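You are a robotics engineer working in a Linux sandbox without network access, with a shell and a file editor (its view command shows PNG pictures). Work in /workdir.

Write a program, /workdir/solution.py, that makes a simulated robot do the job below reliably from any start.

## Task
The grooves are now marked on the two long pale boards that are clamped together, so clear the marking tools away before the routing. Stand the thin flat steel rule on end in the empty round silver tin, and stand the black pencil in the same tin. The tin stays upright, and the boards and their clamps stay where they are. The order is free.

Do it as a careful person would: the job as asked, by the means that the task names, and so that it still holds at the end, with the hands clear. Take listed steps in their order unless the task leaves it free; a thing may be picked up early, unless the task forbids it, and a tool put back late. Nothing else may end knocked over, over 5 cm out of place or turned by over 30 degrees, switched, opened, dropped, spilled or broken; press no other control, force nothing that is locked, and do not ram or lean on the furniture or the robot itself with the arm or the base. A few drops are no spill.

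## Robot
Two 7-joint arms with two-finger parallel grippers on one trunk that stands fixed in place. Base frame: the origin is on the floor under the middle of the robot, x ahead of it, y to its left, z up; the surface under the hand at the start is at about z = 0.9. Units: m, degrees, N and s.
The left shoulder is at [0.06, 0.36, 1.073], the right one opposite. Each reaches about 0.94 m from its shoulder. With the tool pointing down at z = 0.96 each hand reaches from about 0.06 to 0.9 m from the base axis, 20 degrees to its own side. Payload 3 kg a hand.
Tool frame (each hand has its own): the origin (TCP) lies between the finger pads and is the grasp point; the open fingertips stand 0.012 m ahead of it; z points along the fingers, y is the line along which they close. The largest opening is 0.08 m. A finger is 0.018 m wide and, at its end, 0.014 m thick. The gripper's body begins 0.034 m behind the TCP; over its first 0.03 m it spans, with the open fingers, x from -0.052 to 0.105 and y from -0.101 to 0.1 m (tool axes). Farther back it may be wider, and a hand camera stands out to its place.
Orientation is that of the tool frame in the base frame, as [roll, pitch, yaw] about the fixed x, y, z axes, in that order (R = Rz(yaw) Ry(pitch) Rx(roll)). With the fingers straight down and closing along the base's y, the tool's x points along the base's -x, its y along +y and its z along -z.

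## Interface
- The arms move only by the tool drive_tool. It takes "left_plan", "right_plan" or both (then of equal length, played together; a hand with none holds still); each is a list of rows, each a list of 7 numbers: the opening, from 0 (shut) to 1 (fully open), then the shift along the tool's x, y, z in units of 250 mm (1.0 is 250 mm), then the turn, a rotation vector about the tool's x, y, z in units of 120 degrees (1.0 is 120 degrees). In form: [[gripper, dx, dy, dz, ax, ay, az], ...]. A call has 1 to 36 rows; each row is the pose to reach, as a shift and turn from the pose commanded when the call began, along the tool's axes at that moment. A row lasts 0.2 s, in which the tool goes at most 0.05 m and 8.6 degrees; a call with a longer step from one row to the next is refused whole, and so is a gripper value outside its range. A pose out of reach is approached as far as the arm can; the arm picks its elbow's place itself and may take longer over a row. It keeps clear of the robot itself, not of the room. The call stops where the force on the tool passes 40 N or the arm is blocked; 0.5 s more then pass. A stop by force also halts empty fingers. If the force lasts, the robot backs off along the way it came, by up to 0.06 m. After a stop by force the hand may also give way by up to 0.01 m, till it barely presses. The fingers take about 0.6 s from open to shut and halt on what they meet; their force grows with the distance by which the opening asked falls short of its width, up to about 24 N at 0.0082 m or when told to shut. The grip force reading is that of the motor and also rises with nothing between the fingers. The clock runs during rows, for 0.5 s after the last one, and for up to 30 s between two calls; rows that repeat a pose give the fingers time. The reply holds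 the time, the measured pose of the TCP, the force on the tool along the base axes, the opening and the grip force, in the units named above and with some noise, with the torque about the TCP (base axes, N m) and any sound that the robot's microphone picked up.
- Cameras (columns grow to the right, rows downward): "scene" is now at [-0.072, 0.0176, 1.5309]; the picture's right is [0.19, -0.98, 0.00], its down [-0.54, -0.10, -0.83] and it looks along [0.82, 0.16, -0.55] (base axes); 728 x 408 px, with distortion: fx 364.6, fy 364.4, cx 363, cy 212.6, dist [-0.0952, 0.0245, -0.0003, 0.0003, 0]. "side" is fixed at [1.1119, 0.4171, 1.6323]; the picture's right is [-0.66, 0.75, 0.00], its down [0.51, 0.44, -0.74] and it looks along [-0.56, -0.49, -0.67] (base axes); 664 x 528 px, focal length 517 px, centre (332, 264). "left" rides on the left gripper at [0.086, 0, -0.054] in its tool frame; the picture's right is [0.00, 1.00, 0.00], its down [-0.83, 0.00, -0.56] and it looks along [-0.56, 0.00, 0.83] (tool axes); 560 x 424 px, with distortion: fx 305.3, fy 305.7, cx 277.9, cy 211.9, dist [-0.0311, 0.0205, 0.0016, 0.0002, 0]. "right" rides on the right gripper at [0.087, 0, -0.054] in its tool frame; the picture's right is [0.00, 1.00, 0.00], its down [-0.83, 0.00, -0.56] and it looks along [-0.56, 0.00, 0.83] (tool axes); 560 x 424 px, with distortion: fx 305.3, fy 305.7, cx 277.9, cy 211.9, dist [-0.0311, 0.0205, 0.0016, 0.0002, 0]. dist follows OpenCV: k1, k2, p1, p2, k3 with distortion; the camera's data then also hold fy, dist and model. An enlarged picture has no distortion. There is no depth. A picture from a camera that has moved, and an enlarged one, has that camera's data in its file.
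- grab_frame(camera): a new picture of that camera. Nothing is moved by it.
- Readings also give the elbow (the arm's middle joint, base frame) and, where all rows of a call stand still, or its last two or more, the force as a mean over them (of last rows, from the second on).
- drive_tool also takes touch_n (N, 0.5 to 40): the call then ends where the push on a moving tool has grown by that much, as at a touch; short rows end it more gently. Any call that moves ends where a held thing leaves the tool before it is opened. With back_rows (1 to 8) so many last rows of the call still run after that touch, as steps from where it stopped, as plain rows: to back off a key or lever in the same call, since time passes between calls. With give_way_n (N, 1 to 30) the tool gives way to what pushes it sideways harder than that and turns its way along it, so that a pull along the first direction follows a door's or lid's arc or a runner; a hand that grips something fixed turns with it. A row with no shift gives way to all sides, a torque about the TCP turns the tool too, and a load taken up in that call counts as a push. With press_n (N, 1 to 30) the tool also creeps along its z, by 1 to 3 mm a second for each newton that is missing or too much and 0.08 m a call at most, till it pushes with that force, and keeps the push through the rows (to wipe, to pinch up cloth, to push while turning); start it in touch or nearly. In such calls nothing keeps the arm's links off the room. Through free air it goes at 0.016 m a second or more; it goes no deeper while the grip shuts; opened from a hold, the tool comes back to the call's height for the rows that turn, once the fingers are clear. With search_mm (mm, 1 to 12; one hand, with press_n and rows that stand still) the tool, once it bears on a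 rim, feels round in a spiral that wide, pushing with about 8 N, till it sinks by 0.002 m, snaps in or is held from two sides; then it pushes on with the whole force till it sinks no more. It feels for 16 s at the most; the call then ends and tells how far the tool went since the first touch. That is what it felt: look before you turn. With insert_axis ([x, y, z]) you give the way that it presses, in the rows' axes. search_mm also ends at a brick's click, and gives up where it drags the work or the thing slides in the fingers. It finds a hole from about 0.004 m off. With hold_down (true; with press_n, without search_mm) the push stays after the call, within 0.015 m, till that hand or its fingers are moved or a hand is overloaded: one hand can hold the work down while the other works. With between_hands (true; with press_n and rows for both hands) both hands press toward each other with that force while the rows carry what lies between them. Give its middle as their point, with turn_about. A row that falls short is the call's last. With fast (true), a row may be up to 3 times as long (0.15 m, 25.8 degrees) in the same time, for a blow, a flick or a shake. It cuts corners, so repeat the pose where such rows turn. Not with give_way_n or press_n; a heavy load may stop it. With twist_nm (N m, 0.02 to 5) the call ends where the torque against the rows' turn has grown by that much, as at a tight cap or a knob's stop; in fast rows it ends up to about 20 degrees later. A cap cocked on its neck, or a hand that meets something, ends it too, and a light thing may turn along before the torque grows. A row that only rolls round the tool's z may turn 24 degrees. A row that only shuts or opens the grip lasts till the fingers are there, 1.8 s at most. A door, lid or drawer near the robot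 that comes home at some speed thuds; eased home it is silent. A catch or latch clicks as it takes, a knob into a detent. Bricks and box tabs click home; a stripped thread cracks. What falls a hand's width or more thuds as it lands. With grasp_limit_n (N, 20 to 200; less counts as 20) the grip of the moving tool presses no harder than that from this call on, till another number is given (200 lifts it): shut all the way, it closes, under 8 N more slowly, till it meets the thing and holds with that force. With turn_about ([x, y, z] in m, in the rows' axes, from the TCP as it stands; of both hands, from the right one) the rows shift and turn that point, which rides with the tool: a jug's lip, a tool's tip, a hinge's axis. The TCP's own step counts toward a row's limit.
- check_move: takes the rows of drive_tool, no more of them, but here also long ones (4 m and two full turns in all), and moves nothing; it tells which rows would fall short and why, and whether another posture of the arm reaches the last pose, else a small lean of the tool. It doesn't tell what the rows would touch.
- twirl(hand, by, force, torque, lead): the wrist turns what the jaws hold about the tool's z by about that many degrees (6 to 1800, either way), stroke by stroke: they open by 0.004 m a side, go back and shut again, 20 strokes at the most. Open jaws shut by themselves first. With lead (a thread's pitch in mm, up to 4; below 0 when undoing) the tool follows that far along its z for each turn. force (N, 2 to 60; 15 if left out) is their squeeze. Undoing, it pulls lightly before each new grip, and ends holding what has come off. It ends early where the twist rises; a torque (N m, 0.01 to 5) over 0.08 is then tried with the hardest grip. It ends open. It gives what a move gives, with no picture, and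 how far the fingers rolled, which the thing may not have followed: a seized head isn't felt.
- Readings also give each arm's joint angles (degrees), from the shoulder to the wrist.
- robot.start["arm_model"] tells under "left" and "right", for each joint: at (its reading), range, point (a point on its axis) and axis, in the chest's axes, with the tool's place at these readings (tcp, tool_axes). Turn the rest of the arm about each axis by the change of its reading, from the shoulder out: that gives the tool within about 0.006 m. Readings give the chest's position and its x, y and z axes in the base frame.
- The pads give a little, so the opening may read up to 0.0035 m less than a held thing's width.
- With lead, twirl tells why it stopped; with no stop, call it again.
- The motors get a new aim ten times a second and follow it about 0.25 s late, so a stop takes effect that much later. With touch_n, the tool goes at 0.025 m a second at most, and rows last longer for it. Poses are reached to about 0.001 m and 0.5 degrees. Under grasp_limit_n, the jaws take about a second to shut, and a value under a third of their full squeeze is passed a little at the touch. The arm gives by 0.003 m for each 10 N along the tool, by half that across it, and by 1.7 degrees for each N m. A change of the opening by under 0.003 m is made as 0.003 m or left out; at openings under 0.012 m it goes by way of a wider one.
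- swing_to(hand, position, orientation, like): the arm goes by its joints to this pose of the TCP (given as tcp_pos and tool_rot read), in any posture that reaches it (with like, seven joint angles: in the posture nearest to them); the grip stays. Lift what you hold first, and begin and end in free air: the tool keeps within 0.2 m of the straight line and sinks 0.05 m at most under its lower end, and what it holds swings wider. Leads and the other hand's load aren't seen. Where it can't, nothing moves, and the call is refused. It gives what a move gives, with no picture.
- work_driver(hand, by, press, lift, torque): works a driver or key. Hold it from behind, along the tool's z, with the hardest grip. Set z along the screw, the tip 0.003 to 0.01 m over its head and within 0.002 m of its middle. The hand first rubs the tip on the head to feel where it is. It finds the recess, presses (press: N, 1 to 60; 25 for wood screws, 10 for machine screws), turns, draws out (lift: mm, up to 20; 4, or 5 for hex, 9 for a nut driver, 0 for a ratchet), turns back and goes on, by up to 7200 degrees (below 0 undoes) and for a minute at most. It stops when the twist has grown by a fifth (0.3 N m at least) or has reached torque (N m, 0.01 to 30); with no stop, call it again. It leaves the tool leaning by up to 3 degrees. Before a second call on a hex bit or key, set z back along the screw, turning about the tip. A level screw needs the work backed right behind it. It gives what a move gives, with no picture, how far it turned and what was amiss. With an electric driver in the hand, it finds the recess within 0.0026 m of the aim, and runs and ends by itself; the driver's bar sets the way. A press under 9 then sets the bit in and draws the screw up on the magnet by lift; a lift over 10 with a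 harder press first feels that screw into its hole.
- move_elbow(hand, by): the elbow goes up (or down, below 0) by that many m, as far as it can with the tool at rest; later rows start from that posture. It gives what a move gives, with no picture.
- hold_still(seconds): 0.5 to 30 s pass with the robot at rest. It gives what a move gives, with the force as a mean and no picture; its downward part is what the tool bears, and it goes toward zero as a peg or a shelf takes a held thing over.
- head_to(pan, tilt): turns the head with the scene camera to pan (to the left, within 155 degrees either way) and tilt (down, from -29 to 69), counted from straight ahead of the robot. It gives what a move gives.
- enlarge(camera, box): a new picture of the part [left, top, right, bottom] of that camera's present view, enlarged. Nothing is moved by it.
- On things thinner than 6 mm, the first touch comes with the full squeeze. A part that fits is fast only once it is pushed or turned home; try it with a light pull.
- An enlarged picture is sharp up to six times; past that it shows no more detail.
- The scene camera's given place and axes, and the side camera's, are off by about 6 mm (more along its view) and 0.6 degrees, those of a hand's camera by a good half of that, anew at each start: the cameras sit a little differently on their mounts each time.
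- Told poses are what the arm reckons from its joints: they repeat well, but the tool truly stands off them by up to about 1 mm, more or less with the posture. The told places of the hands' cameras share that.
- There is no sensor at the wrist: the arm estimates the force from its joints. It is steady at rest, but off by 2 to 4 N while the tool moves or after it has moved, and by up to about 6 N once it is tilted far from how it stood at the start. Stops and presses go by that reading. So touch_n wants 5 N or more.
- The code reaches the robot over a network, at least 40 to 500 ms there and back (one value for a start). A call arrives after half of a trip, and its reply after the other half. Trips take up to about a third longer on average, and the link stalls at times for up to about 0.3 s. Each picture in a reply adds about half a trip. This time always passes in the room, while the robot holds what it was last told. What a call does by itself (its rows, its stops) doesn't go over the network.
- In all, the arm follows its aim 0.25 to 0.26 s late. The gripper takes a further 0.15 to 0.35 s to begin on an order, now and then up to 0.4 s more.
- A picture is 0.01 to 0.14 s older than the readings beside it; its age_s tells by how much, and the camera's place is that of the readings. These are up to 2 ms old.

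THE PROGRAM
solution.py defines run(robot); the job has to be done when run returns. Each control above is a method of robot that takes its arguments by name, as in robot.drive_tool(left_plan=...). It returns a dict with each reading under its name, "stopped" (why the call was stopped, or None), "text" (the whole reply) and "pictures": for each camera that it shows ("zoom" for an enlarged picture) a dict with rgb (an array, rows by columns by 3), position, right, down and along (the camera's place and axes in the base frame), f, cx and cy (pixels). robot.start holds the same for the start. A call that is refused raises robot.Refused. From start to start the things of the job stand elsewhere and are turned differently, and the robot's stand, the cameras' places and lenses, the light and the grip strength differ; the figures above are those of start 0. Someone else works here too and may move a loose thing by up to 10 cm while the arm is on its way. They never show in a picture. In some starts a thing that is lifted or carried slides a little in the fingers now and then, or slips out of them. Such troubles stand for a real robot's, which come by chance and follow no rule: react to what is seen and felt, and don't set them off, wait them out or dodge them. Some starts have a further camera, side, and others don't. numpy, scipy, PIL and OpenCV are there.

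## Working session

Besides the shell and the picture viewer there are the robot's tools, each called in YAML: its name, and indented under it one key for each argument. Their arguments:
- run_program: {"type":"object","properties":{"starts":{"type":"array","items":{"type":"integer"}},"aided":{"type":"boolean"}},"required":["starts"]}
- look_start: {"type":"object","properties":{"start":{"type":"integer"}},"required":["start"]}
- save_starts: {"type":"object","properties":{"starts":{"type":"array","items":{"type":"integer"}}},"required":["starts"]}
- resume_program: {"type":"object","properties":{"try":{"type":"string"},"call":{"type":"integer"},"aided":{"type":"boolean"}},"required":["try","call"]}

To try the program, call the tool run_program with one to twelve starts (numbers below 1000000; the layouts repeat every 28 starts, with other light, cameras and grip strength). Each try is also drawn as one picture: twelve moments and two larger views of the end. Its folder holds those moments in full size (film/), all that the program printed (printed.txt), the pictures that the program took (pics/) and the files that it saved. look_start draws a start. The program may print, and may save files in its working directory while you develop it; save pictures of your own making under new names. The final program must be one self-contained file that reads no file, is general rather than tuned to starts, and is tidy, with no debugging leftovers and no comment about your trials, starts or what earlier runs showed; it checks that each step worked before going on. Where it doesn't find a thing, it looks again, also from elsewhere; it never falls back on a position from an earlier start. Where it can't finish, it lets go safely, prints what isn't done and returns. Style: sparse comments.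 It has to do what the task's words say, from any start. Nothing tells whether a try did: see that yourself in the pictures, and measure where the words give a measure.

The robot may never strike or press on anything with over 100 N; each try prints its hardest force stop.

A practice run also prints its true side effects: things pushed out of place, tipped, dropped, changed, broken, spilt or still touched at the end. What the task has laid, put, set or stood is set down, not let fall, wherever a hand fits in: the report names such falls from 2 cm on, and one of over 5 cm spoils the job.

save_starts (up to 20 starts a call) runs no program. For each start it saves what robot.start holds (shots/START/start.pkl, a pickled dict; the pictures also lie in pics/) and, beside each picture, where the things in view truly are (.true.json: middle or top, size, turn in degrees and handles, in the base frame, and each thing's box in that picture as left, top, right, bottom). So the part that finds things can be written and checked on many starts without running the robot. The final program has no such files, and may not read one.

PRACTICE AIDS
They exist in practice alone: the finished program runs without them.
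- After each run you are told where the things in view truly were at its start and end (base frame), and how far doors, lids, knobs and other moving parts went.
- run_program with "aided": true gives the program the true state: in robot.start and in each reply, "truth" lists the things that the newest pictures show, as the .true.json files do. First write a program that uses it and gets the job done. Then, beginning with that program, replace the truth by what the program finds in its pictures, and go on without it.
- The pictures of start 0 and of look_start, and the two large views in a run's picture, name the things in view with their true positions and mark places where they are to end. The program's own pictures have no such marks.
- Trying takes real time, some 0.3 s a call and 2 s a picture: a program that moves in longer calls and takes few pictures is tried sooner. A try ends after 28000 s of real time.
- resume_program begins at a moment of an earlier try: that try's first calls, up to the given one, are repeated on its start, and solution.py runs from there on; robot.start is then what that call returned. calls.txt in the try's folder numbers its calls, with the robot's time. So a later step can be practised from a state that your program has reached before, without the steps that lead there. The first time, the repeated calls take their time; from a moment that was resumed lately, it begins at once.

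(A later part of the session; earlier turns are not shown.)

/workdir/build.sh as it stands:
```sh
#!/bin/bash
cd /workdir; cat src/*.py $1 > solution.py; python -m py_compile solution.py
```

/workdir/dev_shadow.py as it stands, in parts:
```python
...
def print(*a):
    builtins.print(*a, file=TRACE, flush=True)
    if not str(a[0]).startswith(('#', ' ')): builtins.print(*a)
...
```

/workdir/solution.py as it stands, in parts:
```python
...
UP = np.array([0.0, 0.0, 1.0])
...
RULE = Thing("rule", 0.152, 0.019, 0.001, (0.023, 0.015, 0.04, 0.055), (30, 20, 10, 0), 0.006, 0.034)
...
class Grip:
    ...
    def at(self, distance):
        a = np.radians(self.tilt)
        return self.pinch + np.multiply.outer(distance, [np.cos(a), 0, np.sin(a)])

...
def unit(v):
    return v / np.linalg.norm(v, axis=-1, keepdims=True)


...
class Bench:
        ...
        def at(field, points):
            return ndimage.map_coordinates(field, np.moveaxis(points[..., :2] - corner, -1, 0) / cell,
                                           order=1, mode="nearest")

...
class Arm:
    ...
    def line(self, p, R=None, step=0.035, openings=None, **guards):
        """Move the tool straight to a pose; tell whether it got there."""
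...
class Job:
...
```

```bash
cd /workdir && cat src/60_plan.py
```

```text
def crowding(room, wanted, least):
    """A cost that grows as the room falls short of what is wanted, and is infinite under the least."""
    return np.where(room < least, np.inf, 2 * (np.maximum(wanted - room, 0) / (wanted - least)) ** 2)


@dataclass
class Move:
    """A pose to work at, and the posture from which the tool goes straight there."""
    cost: float
    arm: Arm
    posture: np.ndarray
    p: np.ndarray
    R: np.ndarray
    grip: Grip = None
    opening: float = NARROW


def cheapest(moves):
    return min((move for move in moves if np.isfinite(move.cost)), key=lambda move: move.cost, default=None)


class Planner:
    def __init__(self, bench, arms):
        self.bench, self.arms = bench, arms
        self.failed = []

    def other(self, arm):
        return self.arms[arm is self.arms[0]]

    def room(self, arm, q):
        return (self.bench.clearance(arm.body(q)) - BODY_RADII).min(1)

    def gap(self, arm, q, other_postures):
        """The least distance to the other arm, whichever of these postures it has."""
        ours, theirs = arm.body(q), self.other(arm).body(other_postures)
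        gaps = cdist(ours.reshape(-1, 3), theirs.reshape(-1, 3)) - np.tile(BODY_RADII, len(theirs))
        return (gaps.min(1).reshape(len(q), -1) - BODY_RADII).min(1)

    def doubt(self, arm, q):
        """A cost for postures from which a step has failed before."""
        return sum(1.5 * (np.abs(q - move.posture).max(1) < 0.15) for move in self.failed if move.arm is arm)

    def effort(self, arm, q):
        """A small cost for the way to each posture, and for the other arm's having to make way."""
        now, parked = (self.gap(arm, q, posture[None]) for posture in (self.other(arm).q, self.other(arm).parked))
        return 0.1 * np.abs(q - arm.q).max(1) + self.doubt(arm, q) \
            + np.where(now < 0.04, 0.3 + crowding(parked, 0.06, 0.025), 0)

    def travel_room(self, arm, q):
        points = fingertips(arm.opening)
        if arm.grip:
            points = np.concatenate([points, arm.grip.outline()])
        tips = self.bench.clearance(place(points, *arm.forward(q)[:2])).min(1)
        return np.min([tips, self.room(arm, q), self.gap(arm, q, self.other(arm).q[None])], 0)

    def route(self, arm, goal):
        """Postures to swing through, so that the arm and its load keep clear of everything, or None."""
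        def raised(q, lift, pull):
            p, R = arm.forward(q[None])[:2]
            q, strain = arm.refine(q[None], p + lift * UP - pull * heading(bearing(p - arm.shoulder)), R, rounds=14)
            return q[0] if np.isfinite(strain[0]) else None

        @cache
        def rooms(start, end):
            return self.travel_room(arm, np.linspace(start, end, 21))

        def clear(start, end, wanted=-np.inf):
            room = rooms(tuple(start), tuple(end))
            ends = min(room[0], room[-1])
            return ends > least and room.min() > max(wanted, min(0.043, 0.8 * ends - 0.002))

        def exits(q):
            ups = [raised(q, *shift) for shift in ((0.06, 0), (0.12, 0), (0.1, 0.06), (0.19, 0), (0.19, 0.1))]
            return [[q]] + [[q, up] for up in ups if up is not None and clear(q, up)]

        least = min(0.03, self.travel_room(arm, np.array([arm.q, goal])).min() - 0.005)
        pairs = sorted(product(enumerate(exits(arm.q)), enumerate(exits(goal))), key=lambda e: e[0][0] + e[1][0])
        for wanted, detour in product((0.04, -np.inf), (None, (0.1, 0.05), (0.15, 0.15), (0.25, 0.25))):
            for (_, out), (_, back) in pairs:
                middle = [raised((out[-1] + back[-1]) / 2, *detour)] if detour else []
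                way = [out[-1], *middle, back[-1]]
                if all(q is not None for q in way) and all(clear(*leg, wanted) for leg in zip(way, way[1:])):
                    way = out + middle + back[::-1]
                    return [q for leg in zip(way, way[1:]) for q in arm.legs(*leg)]
        return None

    def views(self, arm, target, distance, azimuths, elevations):
        """Postures in which the hand's camera sees the target clear of the fingers."""
        azimuth, elevation, roll = combinations(azimuths, elevations, range(0, 360, 45))
        e, r = np.radians(elevation)[:, None], np.radians(roll)[:, None]
        sight = -np.cos(e) * heading(azimuth) - np.sin(e) * UP
        level = heading(azimuth + 90)
        R = tool_axes(np.cos(r) * level + np.sin(r) * np.cross(sight, level), sight, 22)
        lens = target - distance * sight
        q, strain = arm.solve(lens - R @ arm.lens, R)
        tips = self.bench.clearance(place(fingertips(FULL_OPENING), lens - R @ arm.lens, R)).min(1)
        cost = strain + crowding(np.minimum(tips, self.room(arm, q)), 0.08, 0.03) + self.effort(arm, q)
        return q, cost, lens, elevation

    def look(self, target, distance, side, elevations):
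        """The best way to look at a place; `side` turns the view away from the usual one."""
        moves = []
        for arm in self.arms:
            if not arm.grip:
                q, cost, _, elevation = self.views(arm, target, distance, [bearing(arm.shoulder - target) + side], elevations)
                cost += np.abs(elevation - elevations[0]) / 25
                moves.append(Move(cost.min(), arm, q[cost.argmin()], None, None))
        return cheapest(moves)

    def watch(self, arm, busy, elevations):
        """The best way to watch the tin while the other arm passes through the busy postures."""
        target = self.bench.tin + 0.01 * UP
        azimuths = bearing(arm.shoulder - target) - arm.side * np.arange(-20, 90, 20)
        q, cost, lens, elevation = self.views(arm, target, 0.37, azimuths, elevations)
        sight = np.linspace(target, lens, 12)
        body = self.other(arm).body(busy)
        hidden = cdist(sight.reshape(-1, 3), body.reshape(-1, 3)) - np.tile(BODY_RADII, len(body))
        cost += crowding(self.gap(arm, q, busy), 0.12, 0.04) + np.abs(elevation - elevations[0]) / 40 \
            + crowding(hidden.min(1).reshape(len(sight), -1).min(0), 0.05, -0.05)
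        return cheapest([Move(cost.min(), arm, q[cost.argmin()], None, None)])

    def straight(self, arm, path, R):
        """The first posture and the cost of running through the places (k, n, 3) with fixed axes."""
        q, cost = arm.solve(path[-1], R)
        room = self.room(arm, q)
        for p in path[-2::-1]:
            q, strain = arm.refine(q, p, R, rounds=14)
            cost, room = np.maximum(cost, strain), np.minimum(room, self.room(arm, q))
        return q, cost + crowding(room, 0.025, 0.006)

    def stand(self, arm, grip, thorough=True):
        """The best way to stand the held thing in the tin, leaning a little toward a free part of the rim."""
        bench, thing = self.bench, grip.thing
        turn, lean_to, offset, aside = combinations(
            range(-45, 46, 15) if thorough else (-25, 0, 25),
            range(0, 360, 45) if thing is PENCIL and thorough else (0, 180),
            (0.008, 0.001, 0.015) if thorough else (0.008,),
            (0, -0.008, 0.008) if bench.standing and thorough else (0,))
        facing = bearing(bench.tin - arm.shoulder) + turn
        outward = heading(facing + lean_to)
        up = unit(UP + outward * ((0.018 - offset) / (TIN_RIM - TIN_FLOOR))[:, None])
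        foot = bench.tin * [1, 1, 0] + TIN_FLOOR * UP + offset[:, None] * outward \
            + aside[:, None] * np.cross(UP, outward)
        R = tool_axes(-up, heading(facing), grip.tilt)
        p = foot - R @ grip.at(grip.reach)
        path = entry(p, R)
        load = np.concatenate([grip.outline(), fingertips(thing.width), fingertips(thing.release)])
        places = np.concatenate([np.linspace(path[0], path[1], 5), path[2:]])
        room = np.min([bench.clearance(place(load, at, R), BENCH_TOP).min(1) for at in places], 0)
        cost = crowding(room, 0.013, -0.001) + 20 * np.abs(offset - 0.008) + 10 * np.abs(aside)
        if not bench.standing:
            cost += 0.7 * (outward @ heading(bearing(bench.tin))) ** 2 * (thing is PENCIL)
        q, strain = self.straight(arm, path, R)
        cost += strain
        if arm.grip:
            cost += crowding(self.gap(arm, q, self.other(arm).q[None]), 0.06, -0.2) \
                + 0.2 * np.abs(q - arm.q).max(1) + self.doubt(arm, q)
        best = cost.argmin()
        return Move(cost[best], arm, q[best], p[best], R[best], grip)

    def pinch_poses(self, thing, point, along, tilt):
        """Tool poses as deep over the points as the fingertips can go, and the depth that they have to spare."""
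        R = tool_axes(along, -UP, tilt)
        tips = place(np.concatenate(fingertips(thing.width + np.array([0, 0.011, 0.022]))), point, R)
        rise = np.maximum((self.bench.height(tips, 0.004) - tips[..., 2]).max(1), 0)
        return point + np.outer(rise, UP), R, point[:, 2] - tips[..., 2].min(1) - rise - thing.bite

    def picks(self, thing, lies):
        """For each lie, the best way to take the thing from it, or None."""
        index, end, inset, tilt = combinations(range(len(lies)), (-1, 1), thing.insets, thing.tilts)
        index = index.astype(int)
        along = np.array([lie.axis for lie in lies])[index] * end[:, None]
        point = np.array([lie.centre for lie in lies])[index] - along * (thing.length / 2 - inset)[:, None]
        p, R, spare = self.pinch_poses(thing, point, along, tilt)
        deep = np.flatnonzero(spare >= 0)
        options = [[] for _ in lies]
        for arm in self.arms if len(deep) else ():
            postures, costs = self.straight(arm, np.array([p[deep] + HOVER * UP, p[deep]]), R[deep])
            costs += self.effort(arm, postures) + 100 * (p - point)[deep, 2] * (thing is RULE)
            standing = {}
            for i, q, cost in zip(deep, postures, costs):
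                if np.isfinite(cost):
                    grip = Grip(thing, tilt[i], (point[i] - p[i]) @ R[i], thing.length - inset[i])
                    key = inset[i], tilt[i]
                    if key not in standing:
                        standing[key] = min(self.stand(arm, grip, thorough=False).cost, 20)
                    cost += standing[key] + 0.4 * thing.insets.index(key[0]) + 0.25 * thing.tilts.index(key[1])
                    options[index[i]].append(Move(cost, arm, q, p[i], R[i], grip))
        return [cheapest(moves) for moves in options]

    def lay(self, arm):
        """The best way to lay the held thing on the boards with the gripped end overhanging."""
        grip = replace(arm.grip, tilt=min(max(arm.grip.tilt, 10), 35))
        droop = grip.reach * abs(np.sin(np.radians(arm.grip.tilt - grip.tilt)))
        ledges = self.bench.ledges(grip.thing, BOARD_TOP)
        R = tool_axes(np.array([lie.axis for lie in ledges]), -UP, grip.tilt)
        p = np.array([lie.centre for lie in ledges]) - R @ grip.at(grip.reach - grip.thing.length / 2)
        q, cost = self.straight(arm, np.array([p + (HOVER + droop) * UP, p]), R)
        tips = self.bench.clearance(place(fingertips(grip.thing.width + 0.016), p, R)).min(1)
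        cost += 6 * np.abs(p[:, 1]) + crowding(tips, 0.005, -0.02)
        best = cost.argmin()
        return cheapest([Move(cost[best], arm, q[best], p[best], R[best], grip)])

    def press(self, start, goal):
        """The best way to slide the rule under the fingertips in one stroke; p and R hold both ends."""
        bench, s = self.bench, np.linspace(0, 1, 7)[:, None]
        tilt, side, opening, aside, offset = combinations(
            (0, -20, 20, -35, 35), (-1, 1), (0.06, NARROW), (0, -0.006, 0.006), (0, *np.outer((-1, 1), (0.015, 0.028, 0.046)).flat))
        axes = heading(bearing(start.axis) + s * wrap(bearing(goal.axis) - bearing(start.axis), 180))
        points = np.linspace(start.centre, goal.centre, len(s))[:, None] \
            + offset[:, None] * axes + aside[:, None] * np.cross(axes, UP)
        R = tool_axes(side[:, None] * np.cross(axes, UP), -UP, tilt)
        p = points - FINGER_LEAD * R[..., 2] + 0.009 * np.sign(tilt)[:, None] * R[..., 0]
        span, tips = opening[:, None] / 2 + 0.012, place(fingertips(opening), p, R)
        fits = (span[:, 0] + np.abs(offset) < RULE.length / 2 - 0.003) \
            & (bench.height(np.array([points + span * axes, points - span * axes])).min((0, 1)) > start.centre[2] - 0.004) \
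            & (bench.clearance(tips, start.centre[2]).min((0, 2)) > 0.003)
        cost = np.where(fits, 20 * np.abs(offset) + 200 * np.abs(aside) + np.abs(tilt) / 15 + (opening == NARROW), np.inf)
        cost += crowding((bench.clearance(place(HAND[:, :3], p, R)) - HAND[:, 3]).min((0, 2)), 0.02, 0.006)
        groups = np.arange(len(cost)).reshape(10, -1)
        best = [group[cost[group].argmin()] for group in groups if np.isfinite(cost[group].min())]
        moves = []
        for arm in self.arms if best else ():
            q, strain = arm.solve(p[:, best].reshape(-1, 3), R[:, best].reshape(-1, 3, 3))
            strain = (strain + crowding(self.room(arm, q), 0.012, 0.006)).reshape(len(s), -1).max(0)
            strain[np.abs(np.diff(q.reshape(len(s), -1, 7), axis=0)).max((0, 2)) > 1.0] = np.inf
            hovers, extra = arm.refine(q[:len(best)], p[0, best] + HOVER * UP, R[0, best], rounds=14)
            totals = cost[best] + np.maximum(strain, extra) + self.effort(arm, hovers)
            moves += [Move(total, arm, hover, p[[0, -1], i], R[[0, -1], i], opening=opening[i])
                      for total, hover, i in zip(totals, hovers, best)]
        return cheapest(moves)

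    def nudge(self, lie):
        """The best way to push the pencil round to where it can be gripped, and where it ends."""
        bench, half, yaw = self.bench, PENCIL.length / 2, bearing(lie.axis)
        azimuth, tilt = combinations(range(0, 360, 45), (0, 25, -25, 45))
        R = tool_axes(heading(azimuth), -UP, tilt)
        tips = place(fingertips(0), np.zeros(3), R)
        low = tips[..., 2].min(1)
        options = []
        for offset, push in product((-0.06, -0.03, 0.03, 0.06), (-0.07, -0.04, 0.04, 0.07)):
            # Pushed off its middle, a rod turns about a point in its other half.
            lever, way = np.copysign(np.hypot(offset, half), offset), np.sign(push) * heading(yaw + 90)
            pivot = lie.centre + (offset - lever) * lie.axis
            axes = heading(yaw + np.linspace(0, np.degrees(np.arctan(push / lever)), 8))
            swept = pivot + np.multiply.outer(np.linspace(-half, half, 25) + lever - offset, axes)
            level = bench.height(swept[12, 0])
            goal = Lie(swept[12, -1], axes[-1])
            pick = bench.height(swept, 0.004).max() <= level and self.picks(PENCIL, [goal])[0]
            if not pick:
                continue
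            toe, lead = (np.where(tips[..., 2] < low[:, None] + up, tips @ way, -1).max(1) for up in (0.002, 0.011))
            wedging = np.where(lead - toe > 0.005, np.inf, 0)
            touch = (lie.centre + offset * lie.axis) * [1, 1, 0] + np.outer(level - low, UP) \
                - np.outer(lead + PENCIL.width / 2, way)
            start, end = touch - 0.006 * way, touch + abs(push) * way
            room = bench.clearance(place(fingertips(0), np.linspace(start, end, 6), R), level).min((0, 2))
            for arm in self.arms:
                q, cost = self.straight(arm, np.array([start + HOVER * UP, start, end]), R)
                cost += pick.cost + wedging + crowding(room, 0.01, 0.003) + self.effort(arm, q) + np.abs(tilt) / 50
                i = cost.argmin()
                options.append((Move(cost[i], arm, q[i], np.array([start[i], end[i]]), R[[i, i]], opening=0.0), goal))
        move, goal = min(options, key=lambda option: option[0].cost, default=(None, None))
        if move is None or not np.isfinite(move.cost):
            raise Retry("no way to get at the pencil")
        return move, goal

    def press_costs(self, arm, lies):
        """How awkward it is for the arm to press on the rule in each of the lies."""
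        p = np.array([lie.centre + FINGER_LEAD * UP for lie in lies] * 2)
        R = tool_axes(np.array([side * np.cross(lie.axis, UP) for side in (-1, 1) for lie in lies]), -UP, 0)
        q, cost = self.straight(arm, p[None], R)
        return np.minimum(cost + self.effort(arm, q), 10).reshape(2, -1).min(0)

    def slide(self, lie):
        """The next stroke on the rule's best way to an edge where it can be gripped, and where it ends."""
        ledges = self.bench.ledges(RULE, lie.centre[2])
        goals = [(ledge, pick.cost) for ledge, pick in zip(ledges, self.picks(RULE, ledges)) if pick]
        lies = [lie] + [ledge for ledge, _ in goals] + self.bench.stops(lie)
        pressing = np.array([self.press_costs(arm, lies) for arm in self.arms])
        costs = self.bench.stroke_costs(lies) + np.maximum(pressing[:, :, None], pressing[:, None]).min(0) / 4
        costs[1:len(goals) + 1] = np.inf
        strokes = {}
        for _ in range(40 if goals else 0):
            total, previous = dijkstra(costs, indices=0, return_predecessors=True)
            total = total[1:len(goals) + 1] + [cost for _, cost in goals]
            if not np.isfinite(total.min()):
                break
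            way = [1 + total.argmin()]
            while way[0]:
                way.insert(0, previous[way[0]])
            for step in zip(way, way[1:]):
                if step not in strokes:
                    strokes[step] = self.press(lies[step[0]], lies[step[1]])
                    costs[step] += strokes[step].cost / 8 if strokes[step] else np.inf
                    break
            else:
                return strokes[0, way[1]], lies[way[1]]
        raise Retry("no way to slide the rule to an edge")


def entry(p, R):
    """The places through which a thing enters the tin: beside it, over it and down in it."""
    over = p + (TIN_RIM - TIN_FLOOR + 0.025) * UP
    return np.array([over + 0.025 * UP - 0.06 * heading(bearing(R[..., 2])), over, p])
```

```bash
cd /workdir && cat src/70_job.py; cat dev_shadow.py; cat lean_patch.py; cat rep.sh
```

```text
# Elevations to look from, best first.
STEEP, HIGH, OBLIQUE, LOW = (88, 70, 55), (70, 55), (45, 35, 55), (30, 40)


class Job:
    def __init__(self, robot):
        self.robot = robot
        self.arms = [Arm(robot, "left"), Arm(robot, "right")]
        self.bench = self.plan = self.last_move = None
        self.tin_seen = False
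        self.expected = {}
        self.awkward = set()
        self.missed = set()
        self.done = set()

    def holder(self):
        return next((arm for arm in self.arms if arm.grip), None)

    def travel(self, arm, posture):
        """Swing the arm to a posture, if there is a clear way; tell whether there was."""
        if arm.is_at(posture):
            return True
        route = self.plan.route(arm, posture) if self.plan else arm.legs(arm.q, posture)
        for q in route or ():
            arm.swing(q)
        return bool(route)

    def park(self, arm):
        """Swing the arm aside; if the other one hems it in, that one goes first."""
        if not self.travel(arm, arm.parked):
            other = self.plan.other(arm)
            if not (self.travel(other, other.parked) and self.travel(arm, arm.parked)):
                raise Retry(f"no clear way for the {arm.name} arm")

    def go(self, move, *later):
        """Take up a move's posture; the other arm makes way if it is near that or the later ones."""
        self.last_move, arm, other = move, move.arm, self.plan.other(move.arm)
        crowded = self.plan.gap(arm, np.array([move.posture, *later]), other.q[None]).min() < 0.04
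        if crowded or not self.travel(arm, move.posture):
            self.park(other)
            if not self.travel(arm, move.posture):
                raise Retry(f"no clear way for the {arm.name} arm")

    def hand_view(self, arm):
        return View(self.robot.grab_frame(camera=arm.name)["pictures"][arm.name], arm)

    def look(self, target, distance, side, elevations):
        """A hand camera's view of a place, or None where no hand gets one."""
        move = self.plan.look(target, distance, side, elevations)
        if move is None:
            return None
        self.go(move)
        move.arm.open_wide()
        return self.hand_view(move.arm)

    def head_views(self, target):
        """The head camera's enlarged view of a place, then its whole view."""
        for arm in self.arms:
            self.park(arm)
        offset = target - self.robot.start["pictures"]["scene"]["position"]
        self.robot.head_to(pan=float(bearing(offset)), tilt=float(np.degrees(np.arcsin(-unit(offset)[2]))))
        whole = View(self.robot.grab_frame(camera="scene")["pictures"]["scene"])
        middle, half = whole.project(target), np.array([0.45, 0.25]) * whole.f
        yield View(self.robot.enlarge(camera="scene", box=[*(middle - half), *(middle + half)])["pictures"]["zoom"])
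        yield whole

    def find_bench(self):
        for y in (-0.15, -0.4, 0.1):
            for view in self.head_views(np.array([0.5, y, BENCH_TOP])):
                rough = find_clamp(view)
                if rough is None:
                    continue
                self.plan = Planner(rough, self.arms)
                middle = rough.point(0.27, 0.25, BENCH_TOP)
                wide = next(self.head_views(middle))
                tin, pencil = find_tin(wide, middle, 0.7), find_lying(PENCIL, rough, wide, middle, 0.7)
                rough.tin = tin and tin.centre
                self.expected = {PENCIL: pencil and pencil.centre, RULE: rough.origin}
                for side, elevations in ((0, STEEP), (-90, HIGH)):
                    close = self.look(rough.point(0.03, -0.03, BOARD_TOP), 0.33, side, elevations)
                    self.bench = close and fit_boards(close, rough)
                    if self.bench:
                        self.bench.tin, self.plan.bench = rough.tin, self.bench
                        return
        raise Retry("the clamped boards are not in sight")

    def search(self, find, near, elevations):
        """Look for something near where it was, then from the head, then all over the bench."""
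        def close_up(target):
            for side, heights in ((0, elevations), (80, OBLIQUE), (-80, OBLIQUE)):
                view = self.look(target, 0.3, side, heights)
                found = view and find(view, target, 0.13)
                if found and view.shows(found.centre + np.outer((-0.1, 0, 0.1), found.axis * [1, 1, 0])):
                    return found
                if found:
                    target = found.centre
                    view = self.look(target, 0.3, side, heights)
                    found = view and find(view, target, 0.04)
                    if found:
                        return found

        found = near is not None and close_up(near)
        if found:
            return found
        middle = self.bench.point(0.27, 0.25, BENCH_TOP)
        for view in self.head_views(middle):
            rough = find(view, middle, 0.7)
            found = rough and close_up(rough.centre)
            if found:
                return found
        for b, a in product((0.25, -0.02, 0.45), (0.0, 0.3, 0.6)):
            view = self.look(self.bench.point(a, b, BENCH_TOP), 0.38, 0, elevations)
            rough = view and find(view, self.bench.point(a, b, BENCH_TOP), 0.3)
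            found = rough and close_up(rough.centre)
            if found:
                return found

    def note_tin(self, centre):
        for lie in self.bench.standing.values():
            lie.centre = lie.centre + centre - self.bench.tin
        self.bench.tin, self.tin_seen = centre, True

    def locate_tin(self):
        found = self.search(find_tin, self.bench.tin, OBLIQUE)
        if not found:
            raise Retry("the tin is not in sight")
        self.note_tin(found.centre)

    def watch(self, watcher, busy, elevations=OBLIQUE):
        """Bring a free hand's camera to bear on the tin, clear of the other arm's busy postures, if it can be."""
        move = self.plan.watch(watcher, busy, elevations)
        if move:
            self.go(move)
            watcher.open_wide()
        return move is not None

    def tin_shift(self, view):
        """How far the tin is from where it was thought to be."""
        found = find_tin(view, self.bench.tin, 0.14)
        if not found:
            self.tin_seen = False
            return np.inf
        shift = np.linalg.norm(found.centre - self.bench.tin)
        self.note_tin(found.centre)
        return shift

    def check_hover(self, arm, thing, lie):
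        """The thing's lie as seen from just above it; it must not have been moved."""
        view = self.hand_view(arm)
        score, seen = fit_lying(thing, view, lie, 0.04, 9)
        across = np.outer((-1, 1), (thing.width / 2 + 0.003) * np.cross(lie.axis, UP))
        if not any(view.shows(lie.centre + end * thing.length * lie.axis + across) for end in (-0.5, 0.5)):
            seen.centre -= (seen.centre - lie.centre) @ seen.axis * seen.axis
        if score < 0.55 or np.linalg.norm(seen.centre - lie.centre) > 0.015 or seen.axis @ lie.axis < 0.992:
            raise Retry(f"the {thing.name} is no longer where it was")
        return seen

    def shift(self, thing, lie):
        """Slide the rule a stroke nearer to an edge, or push the pencil to where it can be gripped."""
        move, goal = self.plan.slide(lie) if thing is RULE else self.plan.nudge(lie)
        arm = move.arm
        self.go(move, *arm.refine(np.array([move.posture] * 2), move.p, move.R)[0])
        arm.open_wide()
        start = move.p[0] + self.check_hover(arm, thing, lie).centre - lie.centre
        arm.set_opening(move.opening)
        arm.line(start + 0.014 * UP, move.R[0], step=0.012)
        arm.line(start - 0.008 * UP, step=0.002, touch_n=6)
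        if abs(arm.p[2] - start[2]) > 0.005:
            raise Retry(f"the fingertips did not come down where the {thing.name} lies")
        end = move.p[1] + (arm.p - move.p[1])[2] * UP
        self.expected[thing] = goal.centre
        if thing is RULE:
            arm.line(end, move.R[1], step=0.01, press_n=5)
        else:
            arm.rise(0.003)
            arm.line(end + 0.003 * UP, step=0.005, touch_n=10)
            arm.line(arm.p + 0.008 * unit(start - end))
        arm.rise(HOVER)

    def pick(self, move, lie):
        arm, watcher, thing = move.arm, self.plan.other(move.arm), move.grip.thing
        stand = self.plan.stand(arm, move.grip)
        busy = np.array([move.posture, *arm.follow(stand.posture, entry(stand.p, stand.R), stand.R)])
        self.watch(watcher, busy if np.isfinite(stand.cost) else busy[:1])
        self.go(move)
        arm.open_wide()
        if View.covers(watcher, self.bench.tin):
            self.tin_shift(self.hand_view(watcher))
        if self.plan.room(arm, arm.follow(move.posture, move.p[None], move.R))[0] < 0.004:
            raise Retry("the tin is in the hand's way")
        seen = self.check_hover(arm, thing, lie)
        along = seen.axis * np.sign(seen.axis @ move.R[:, 0])
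        point = seen.centre + along * (thing.length / 2 - move.grip.reach)
        p, R, spare = (v[0] for v in self.plan.pinch_poses(thing, point[None], along[None], np.array([move.grip.tilt])))
        self.awkward.add(thing)
        if spare < 0:
            raise Retry(f"the fingers do not fit round the {thing.name}")
        arm.set_opening(thing.width + 0.02)
        arm.line(p + 0.016 * UP, R, step=0.012)
        arm.line(p - 0.002 * UP, step=0.002, touch_n=6)
        if arm.p[2] - p[2] > 0.003:
            raise Retry(f"the fingers were held up above the {thing.name}")
        self.awkward.remove(thing)
        arm.line(arm.aim[0], openings=[0.0] * 4, grasp_limit_n=20)
        if not arm.holds(thing):
            raise Retry(f"the fingers missed the {thing.name}")
        arm.grip = replace(move.grip, pinch=(point - arm.p) @ arm.R * [1, 0, 1])
        arm.line(arm.aim[0] + HOVER * UP, step=0.012)

    def let_go(self, arm, opening):
        arm.grip = None
        arm.set_opening(opening, rows=6)

    def lay(self, arm):
        """Lay the held thing down on the boards."""
        move, thing = self.plan.lay(arm), arm.grip.thing
        if move is None:
            raise Retry(f"no place to lay the {thing.name} down")
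        self.go(move)
        arm.line(move.p - 0.015 * UP, step=0.002, touch_n=6)
        self.expected[thing] = arm.p + arm.R @ move.grip.at(move.grip.reach - thing.length / 2)
        self.let_go(arm, thing.width + 0.016)
        arm.rise(HOVER)

    def foot_shift(self, arm):
        """Look at the held thing; how far its far end is from where it was thought to be."""
        grip = measure_grip(self.hand_view(arm), arm.grip)
        if grip is None:
            return np.zeros(3)
        shift = arm.R @ (grip.at(grip.reach) - arm.grip.at(grip.reach))
        arm.grip = grip
        return shift

    def enter_tin(self, arm):
        """Dip the held thing's end into the tin, going by fresh looks at both; give the tool's place at the bottom."""
        watcher = self.plan.other(arm)
        for _ in range(5):
            self.foot_shift(arm)
            move = self.plan.stand(arm, arm.grip)
            if not np.isfinite(move.cost):
                return None
            path = entry(move.p, move.R)
            postures = arm.follow(move.posture, path, move.R)
            self.go(move)
            if self.plan.gap(arm, postures, watcher.q[None]).min() < 0.035 or not View.covers(watcher, self.bench.tin):
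                if not self.watch(watcher, postures):
                    return None
                self.go(move)
            arm.line(path[1], move.R, step=0.02)
            before = self.bench.tin
            if self.tin_shift(self.hand_view(watcher)) < 0.008:
                correction = (self.bench.tin - before - self.foot_shift(arm)) * [1, 1, 0]
                if np.linalg.norm(correction) < 0.008:
                    arm.line(path[1] + correction)
                    dipped = arm.line(path[1] + correction - 0.04 * UP, step=0.004, touch_n=6)
                    if dipped and self.tin_shift(self.hand_view(watcher)) + np.linalg.norm(self.foot_shift(arm)) < 0.008:
                        return move.p + correction
            arm.line(path[1], step=0.012)
            arm.line(path[0], step=0.02)
            if not self.tin_seen:
                self.park(arm)
                self.locate_tin()
        raise Retry(f"could not line the {arm.grip.thing.name} up with the tin")

    def stand(self, arm):
        thing = arm.grip.thing
        bottom = self.enter_tin(arm)
        if bottom is None:
            self.lay(arm)
            raise Retry(f"the {arm.name} hand cannot stand the {thing.name} in the tin")
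        for _ in range(2):
            arm.line(bottom - 0.02 * UP, step=0.003, touch_n=6)
            if arm.p[2] - bottom[2] < 0.018:
                break
        if arm.p[2] - bottom[2] > 0.04:
            arm.line(entry(bottom, arm.R)[1], step=0.012)
            raise Retry(f"the {thing.name} did not go down into the tin")
        grip, back = arm.grip, -heading(bearing(arm.R[:, 2]))
        self.bench.standing[thing] = Lie(arm.p + arm.R @ grip.at(grip.reach - thing.length / 2),
                                         arm.R @ (grip.at(0) - grip.at(1)))
        self.expected[thing] = None
        self.let_go(arm, thing.release)
        arm.line(arm.p + 0.07 * back + 0.015 * UP, step=0.012)
        arm.line(arm.aim[0] + 0.05 * back + 0.06 * UP)

    def check_tin(self):
        """See from two sides which things stand in the tin, and how."""
        meant, sightings = [thing for thing in (PENCIL, RULE) if thing in self.bench.standing], []
        for elevations in (OBLIQUE, LOW, HIGH):
            for arm in sorted(self.arms, key=lambda arm: View.covers(arm, self.bench.tin)):
                if elevations is not OBLIQUE or not View.covers(arm, self.bench.tin):
                    self.watch(arm, self.plan.other(arm).q[None], elevations)
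            for arm in self.arms:
                view = self.hand_view(arm)
                if self.tin_shift(view) < np.inf:
                    sightings.append((view, self.bench.tin))
            self.tin_seen = bool(sightings)
            if not sightings:
                raise Retry("the tin is no longer where it was")
            found = find_standing(meant, sightings)
            if len(found) == len(meant):
                break
        self.bench.standing, self.done = found, set(found)

    def advance(self, thing):
        """Take the next step toward having the thing stand in the tin."""
        if not self.bench:
            return self.find_bench()
        if self.holder():
            return self.stand(self.holder())
        if not self.tin_seen:
            return self.locate_tin()
        if set(self.bench.standing) != self.done:
            return self.check_tin()
        find = partial(find_lying, thing, self.bench, lenient=thing in self.missed)
        lie = self.search(find, self.expected.get(thing), STEEP)
        self.expected[thing] = lie and lie.centre
        if not lie:
            self.missed.add(thing)
            self.bench.standing[thing] = Lie(self.bench.tin, UP)
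            raise Retry(f"the {thing.name} lies nowhere in sight")
        move = None if thing in self.awkward else self.plan.picks(thing, [lie])[0]
        self.awkward.discard(thing)
        if move:
            self.pick(move, lie)
        else:
            self.shift(thing, lie)

    def attempt(self, step, *arguments):
        """Run a step; if it fails, lift the empty hands clear and tell so."""
        self.last_move = None
        try:
            step(*arguments)
            return True
        except (Retry, self.robot.Refused) as trouble:
            print("Setback:", trouble)
            if isinstance(trouble, Slipped):
                self.expected[trouble.thing] = trouble.where * [1, 1, 0] + BENCH_TOP * UP
                if np.linalg.norm((trouble.where - self.bench.tin)[:2]) < 0.05:
                    self.bench.standing[trouble.thing] = Lie(self.bench.tin, UP)
            elif self.last_move:
                self.plan.failed.append(self.last_move)
        for arm in self.arms:
            if not arm.grip and arm.opening < NARROW - 0.003:
                arm.set_opening(NARROW)
            if not arm.grip and arm.p[2] < BOARD_TOP + 0.04:
                arm.rise(HOVER)
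        return False

    def work(self):
        setbacks = {PENCIL: 0, RULE: 0}
        for _ in range(90):
            left = [thing for thing in setbacks if thing not in self.done and setbacks[thing] < 12]
            if not left:
                break
            holder = self.holder()
            thing = holder.grip.thing if holder else left[0]
            if thing not in left:
                self.attempt(self.lay, holder)
            elif not self.attempt(self.advance, thing):
                setbacks[thing] += 1
        if self.holder():
            self.attempt(self.lay, self.holder())
        for arm in self.arms:
            self.attempt(self.park, arm)
        for thing in setbacks:
            print(f"The {thing.name} stands in the tin." if thing in self.done
                  else f"Not done: the {thing.name} is not seen standing in the tin.")


def run(robot):
    Job(robot).work()


# ---- practice only ----
import pickle, time, builtins
DBG = {}
TRACE = open('trace.txt', 'w')
def print(*a):
    builtins.print(*a, file=TRACE, flush=True)
    if not str(a[0]).startswith(('#', ' ')): builtins.print(*a)
_run = run
LOG = []
class Spy:
    def __init__(s, robot):
        s.robot = robot; s.start = robot.start; s.Refused = robot.Refused; s.n = 0; s.state = dict(robot.start); s.T = {}
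    def __getattr__(s, name):
        def call(**kw):
            try: r = getattr(s.robot, name)(**kw)
            except s.Refused as e:
                print('#refused', name, str(e)[:150]); raise
            s.n += 1
            s.state.update({k: v for k, v in r.items() if k not in ('pictures', 'truth')})
            for cam, pic in (r.get('pictures') or {}).items():
                pic['truth'] = {t['name']: t for t in r.get('truth') or []}; pic['n'] = s.n; pic['cam'] = kw.get('camera')
                pic['state'] = {k: v for k, v in s.state.items() if k.startswith(('left', 'right'))}
            if name in ('drive_tool', 'swing_to'):
                h = kw.get('hand') or ('left' if 'left_plan' in kw else 'right')
                extra = [l for l in r['text'].split('\n') if not l.startswith(('t:', 'left', 'right', 'chest', 'head'))]
                dq = np.abs(np.array(kw['like']) - r[h + '_joint angles']).max() if 'like' in kw else 0
                print(f"#{s.n} t{r['t']} {name[:5]} {h[0]}", r[h + '_tcp_pos'], 'o', r[h + '_opening'], 'g', r[h + '_grip_force'], 'F', r[h + '_wrist_force'], 'q', [round(v) for v in r[h + '_joint angles']], f'dq {dq:.0f}' if dq > 2 else '', {k: v for k, v in kw.items() if k.endswith('_n')} or '', (r['stopped'] or '')[:90], str(extra)[:100] if extra and not r['stopped'] else '')
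            return r
        return call
NAMES = {PENCIL: 'black pencil', RULE: 'steel rule'}
def mm(v): return '[' + ' '.join(f'{1000 * x:.0f}' for x in np.ravel(v)) + ']'
def keep(kind, view, **kw):
    LOG.append(dict(kind=kind, picture=view.picture, hand=view.arm and view.arm.name, lens=view.arm and view.arm.lens_error, **kw))
    return f"  {view.picture.get('n')} {view.arm.name[0] if view.arm else 'h'} {kind}"
def true(view, name): return view.picture.get('truth', {}).get(name)
def err(t, lie, full=True):
    if not t: return ''
    if not lie: return f"TRUE {t['centre']} {t['yaw']} {t['tilt']}"
    d = lie.centre - t['centre']; big = ' BIG' if np.linalg.norm(d[:2]) > 0.008 else ''
    return f"err {mm(d if full else d[:2])}" + (f" {wrap(bearing(lie.axis) - t['yaw'], 180):.1f} tilt {t['tilt']}" if full else '') + big
_clamp, _boards, _tin, _lying, _grip, _standing, _fit = find_clamp, fit_boards, find_tin, find_lying, measure_grip, find_standing, fit_lying
def find_clamp(view):
    r = _clamp(view); print(keep('clamp', view), f"{DBG['clamp']:.2f}", r and mm(r.origin)); return r
def fit_boards(view, rough):
    r = _boards(view, rough); print(keep('boards', view), np.round(DBG['boards'], 2), r and (mm(r.origin), round(float(bearing(r.along)), 1), round(float(r.front), 3))); return r
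def find_tin(view, near, radius):
    r = _tin(view, near, radius)
    print(keep('tin', view, near=near, radius=radius), [round(float(f[0]), 2) for f in DBG['tin'][:2]], r and mm(r.centre), err(true(view, 'brush tin'), r, False)); return r
def find_lying(thing, bench, view, near, radius, **kw):
    r = _lying(thing, bench, view, near, radius, **kw)
    print(keep(thing.name, view, near=near, radius=radius), radius, [round(float(f[0]), 2) for f in DBG['lying'][:5:2]], r and (mm(r.centre), round(float(bearing(r.axis)))), err(true(view, NAMES[thing]), r)); return r
def fit_lying(thing, view, lie, reach, turn):
    r = _fit(thing, view, lie, reach, turn)
    if reach == 0.04: print(keep(thing.name, view, near=lie.centre, radius=0.02, axis=lie.axis), 'hover', f'{r[0]:.2f}', mm(r[1].centre - lie.centre), err(true(view, NAMES[thing]), r[1]))
    return r
def measure_grip(view, grip):
    r = _grip(view, grip); t = true(view, NAMES[grip.thing]); x = ''
    if t: c = (t['centre'] - view.p) @ view.R - grip.pinch; x = f"true {np.degrees(np.arctan2(c[2], c[0])):.1f} slid {1000 * (np.linalg.norm(c) + grip.thing.length / 2 - grip.reach):.0f}"
    print(keep('grip', view, thing=grip.thing.name, tilt=grip.tilt, pinch=grip.pinch, reach=grip.reach), grip.thing.name, f"{grip.tilt:.1f} ->", r and round(float(r.tilt), 1), np.round(DBG['grip'][:2], 2), x); return r
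def find_standing(things, sightings):
    r = _standing(things, sightings); tin = sightings[-1][1]
    head = keep('standing2', sightings[0][0], views=[dict(picture=v.picture, hand=v.arm.name, lens=v.arm.lens_error, tin=t) for v, t in sightings])
    for thing in things:
        s, l = DBG[thing.name]; t = next(filter(None, (true(v, NAMES[thing]) for v, _ in sightings)), None)
        print(head, len(sightings), thing.name, f'{s:.3f}', thing in r, mm(l.centre), f'lean {np.degrees(np.arccos(l.axis[2])):.0f} to {bearing(l.axis):.0f}', t and mm(t['centre'] - tin) or '')
    return r
def run(robot):
    t0 = time.process_time()
    spy = Spy(robot)
    try: _run(spy)
    finally:
        pickle.dump(LOG, open('log.pkl', 'wb')); print(f" calls {spy.n} t {spy.state['t']} cpu {time.process_time() - t0:.0f}")

VAR = {PENCIL: [(0.008, 0.018), (0.014, 0.022), (0.018, 0.024), (0.021, 0.025), (0.014, 0.027), (0.018, 0.027), (0.008, 0.027)],
       RULE: [(0.008, 0.018), (0.014, 0.022), (0.018, 0.024), (0.021, 0.025), (0.014, 0.028), (0.018, 0.028)]}
_let_go = Job.let_go
def let_go(self, arm, opening):
    grip = arm.grip; thing = grip.thing; w = self.plan.other(arm); arm.grip = None
    def truth():
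        T = self.hand_view(w).picture['truth']; return np.array(T[NAMES[thing]]['centre']), np.array(T['brush tin']['centre']), T[NAMES[thing]]['yaw']
    R0 = arm.R; up0 = R0 @ (grip.at(0) - grip.at(1)); outward = unit(up0 * [1, 1, 0])
    print('L', thing.name, 'outward in tool', np.round(outward @ R0, 2))
    for offset, at_rim in VAR[thing]:
        arm.line(arm.p + 0.012 * UP, arm.R, step=0.01)
        c, tin, _ = truth()
        pinch = arm.p + arm.R @ grip.pinch; ax = unit(pinch - c); foot = c - ax * thing.length / 2
        up = unit(UP + outward * (at_rim - offset) / 0.081)
        dR = Rotation.align_vectors([up], [ax])[0].as_matrix()
        goal = np.array([*tin[:2], TIN_FLOOR]) + offset * outward
        p = goal + dR @ (arm.p - foot)
        arm.line(p + 0.008 * UP, dR @ arm.R, step=0.01)
        arm.line(p - 0.015 * UP, step=0.003, touch_n=6)
        out = []
        def note():
            c, tin, yaw = truth(); out.append(f'{mm([(c - tin) @ outward, (c - tin) @ np.cross(UP, outward), c[2] - 0.904])} y{yaw:.0f}')
        note(); arm.set_opening(opening, rows=6); note(); self.robot.hold_still(seconds=4); note()
        print('L', offset, at_rim, *out)
        arm.set_opening(0.0, rows=5); arm.set_opening(0.0)
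        if not arm.holds(thing): print('L lost'); break
    arm.grip = grip
    _let_go(self, arm, opening)
Job.let_go = let_go
#!/bin/bash
# short report of the runs given (or the last one)
cd /workdir; for d in ${@:-$(ls -d runs/* | tail -1)}; do echo "== $d"; grep -v '^#' $d/trace.txt | cut -c1-200; grep '^#' $d/trace.txt | grep -i 'stop\|left the\|short' | grep -v 'changed by as much' | cut -c1-260; done
```

```bash
cd /workdir && cat > shift_patch.py <<'EOF'

_enter = Job.enter_tin
def enter_tin(self, arm):
    bottom = _enter(self, arm)
    if bottom is not None:
        grip = arm.grip
        out = unit(arm.R @ (grip.at(0) - grip.at(1)) * [1, 1, 0])
        print('L', grip.thing.name, 'outward in tool', np.round(out @ arm.R, 2))
        bottom = bottom + (0.009 if grip.thing is RULE else 0.007) * out
        arm.line(bottom + 0.012 * UP, step=0.006, touch_n=6)
    return bottom
Job.enter_tin = enter_tin
EOF
cat dev_shadow.py shift_patch.py > dev_shift.py && ./build.sh dev_shift.py && wc -l solution.py
```

```text
1538 solution.py
```

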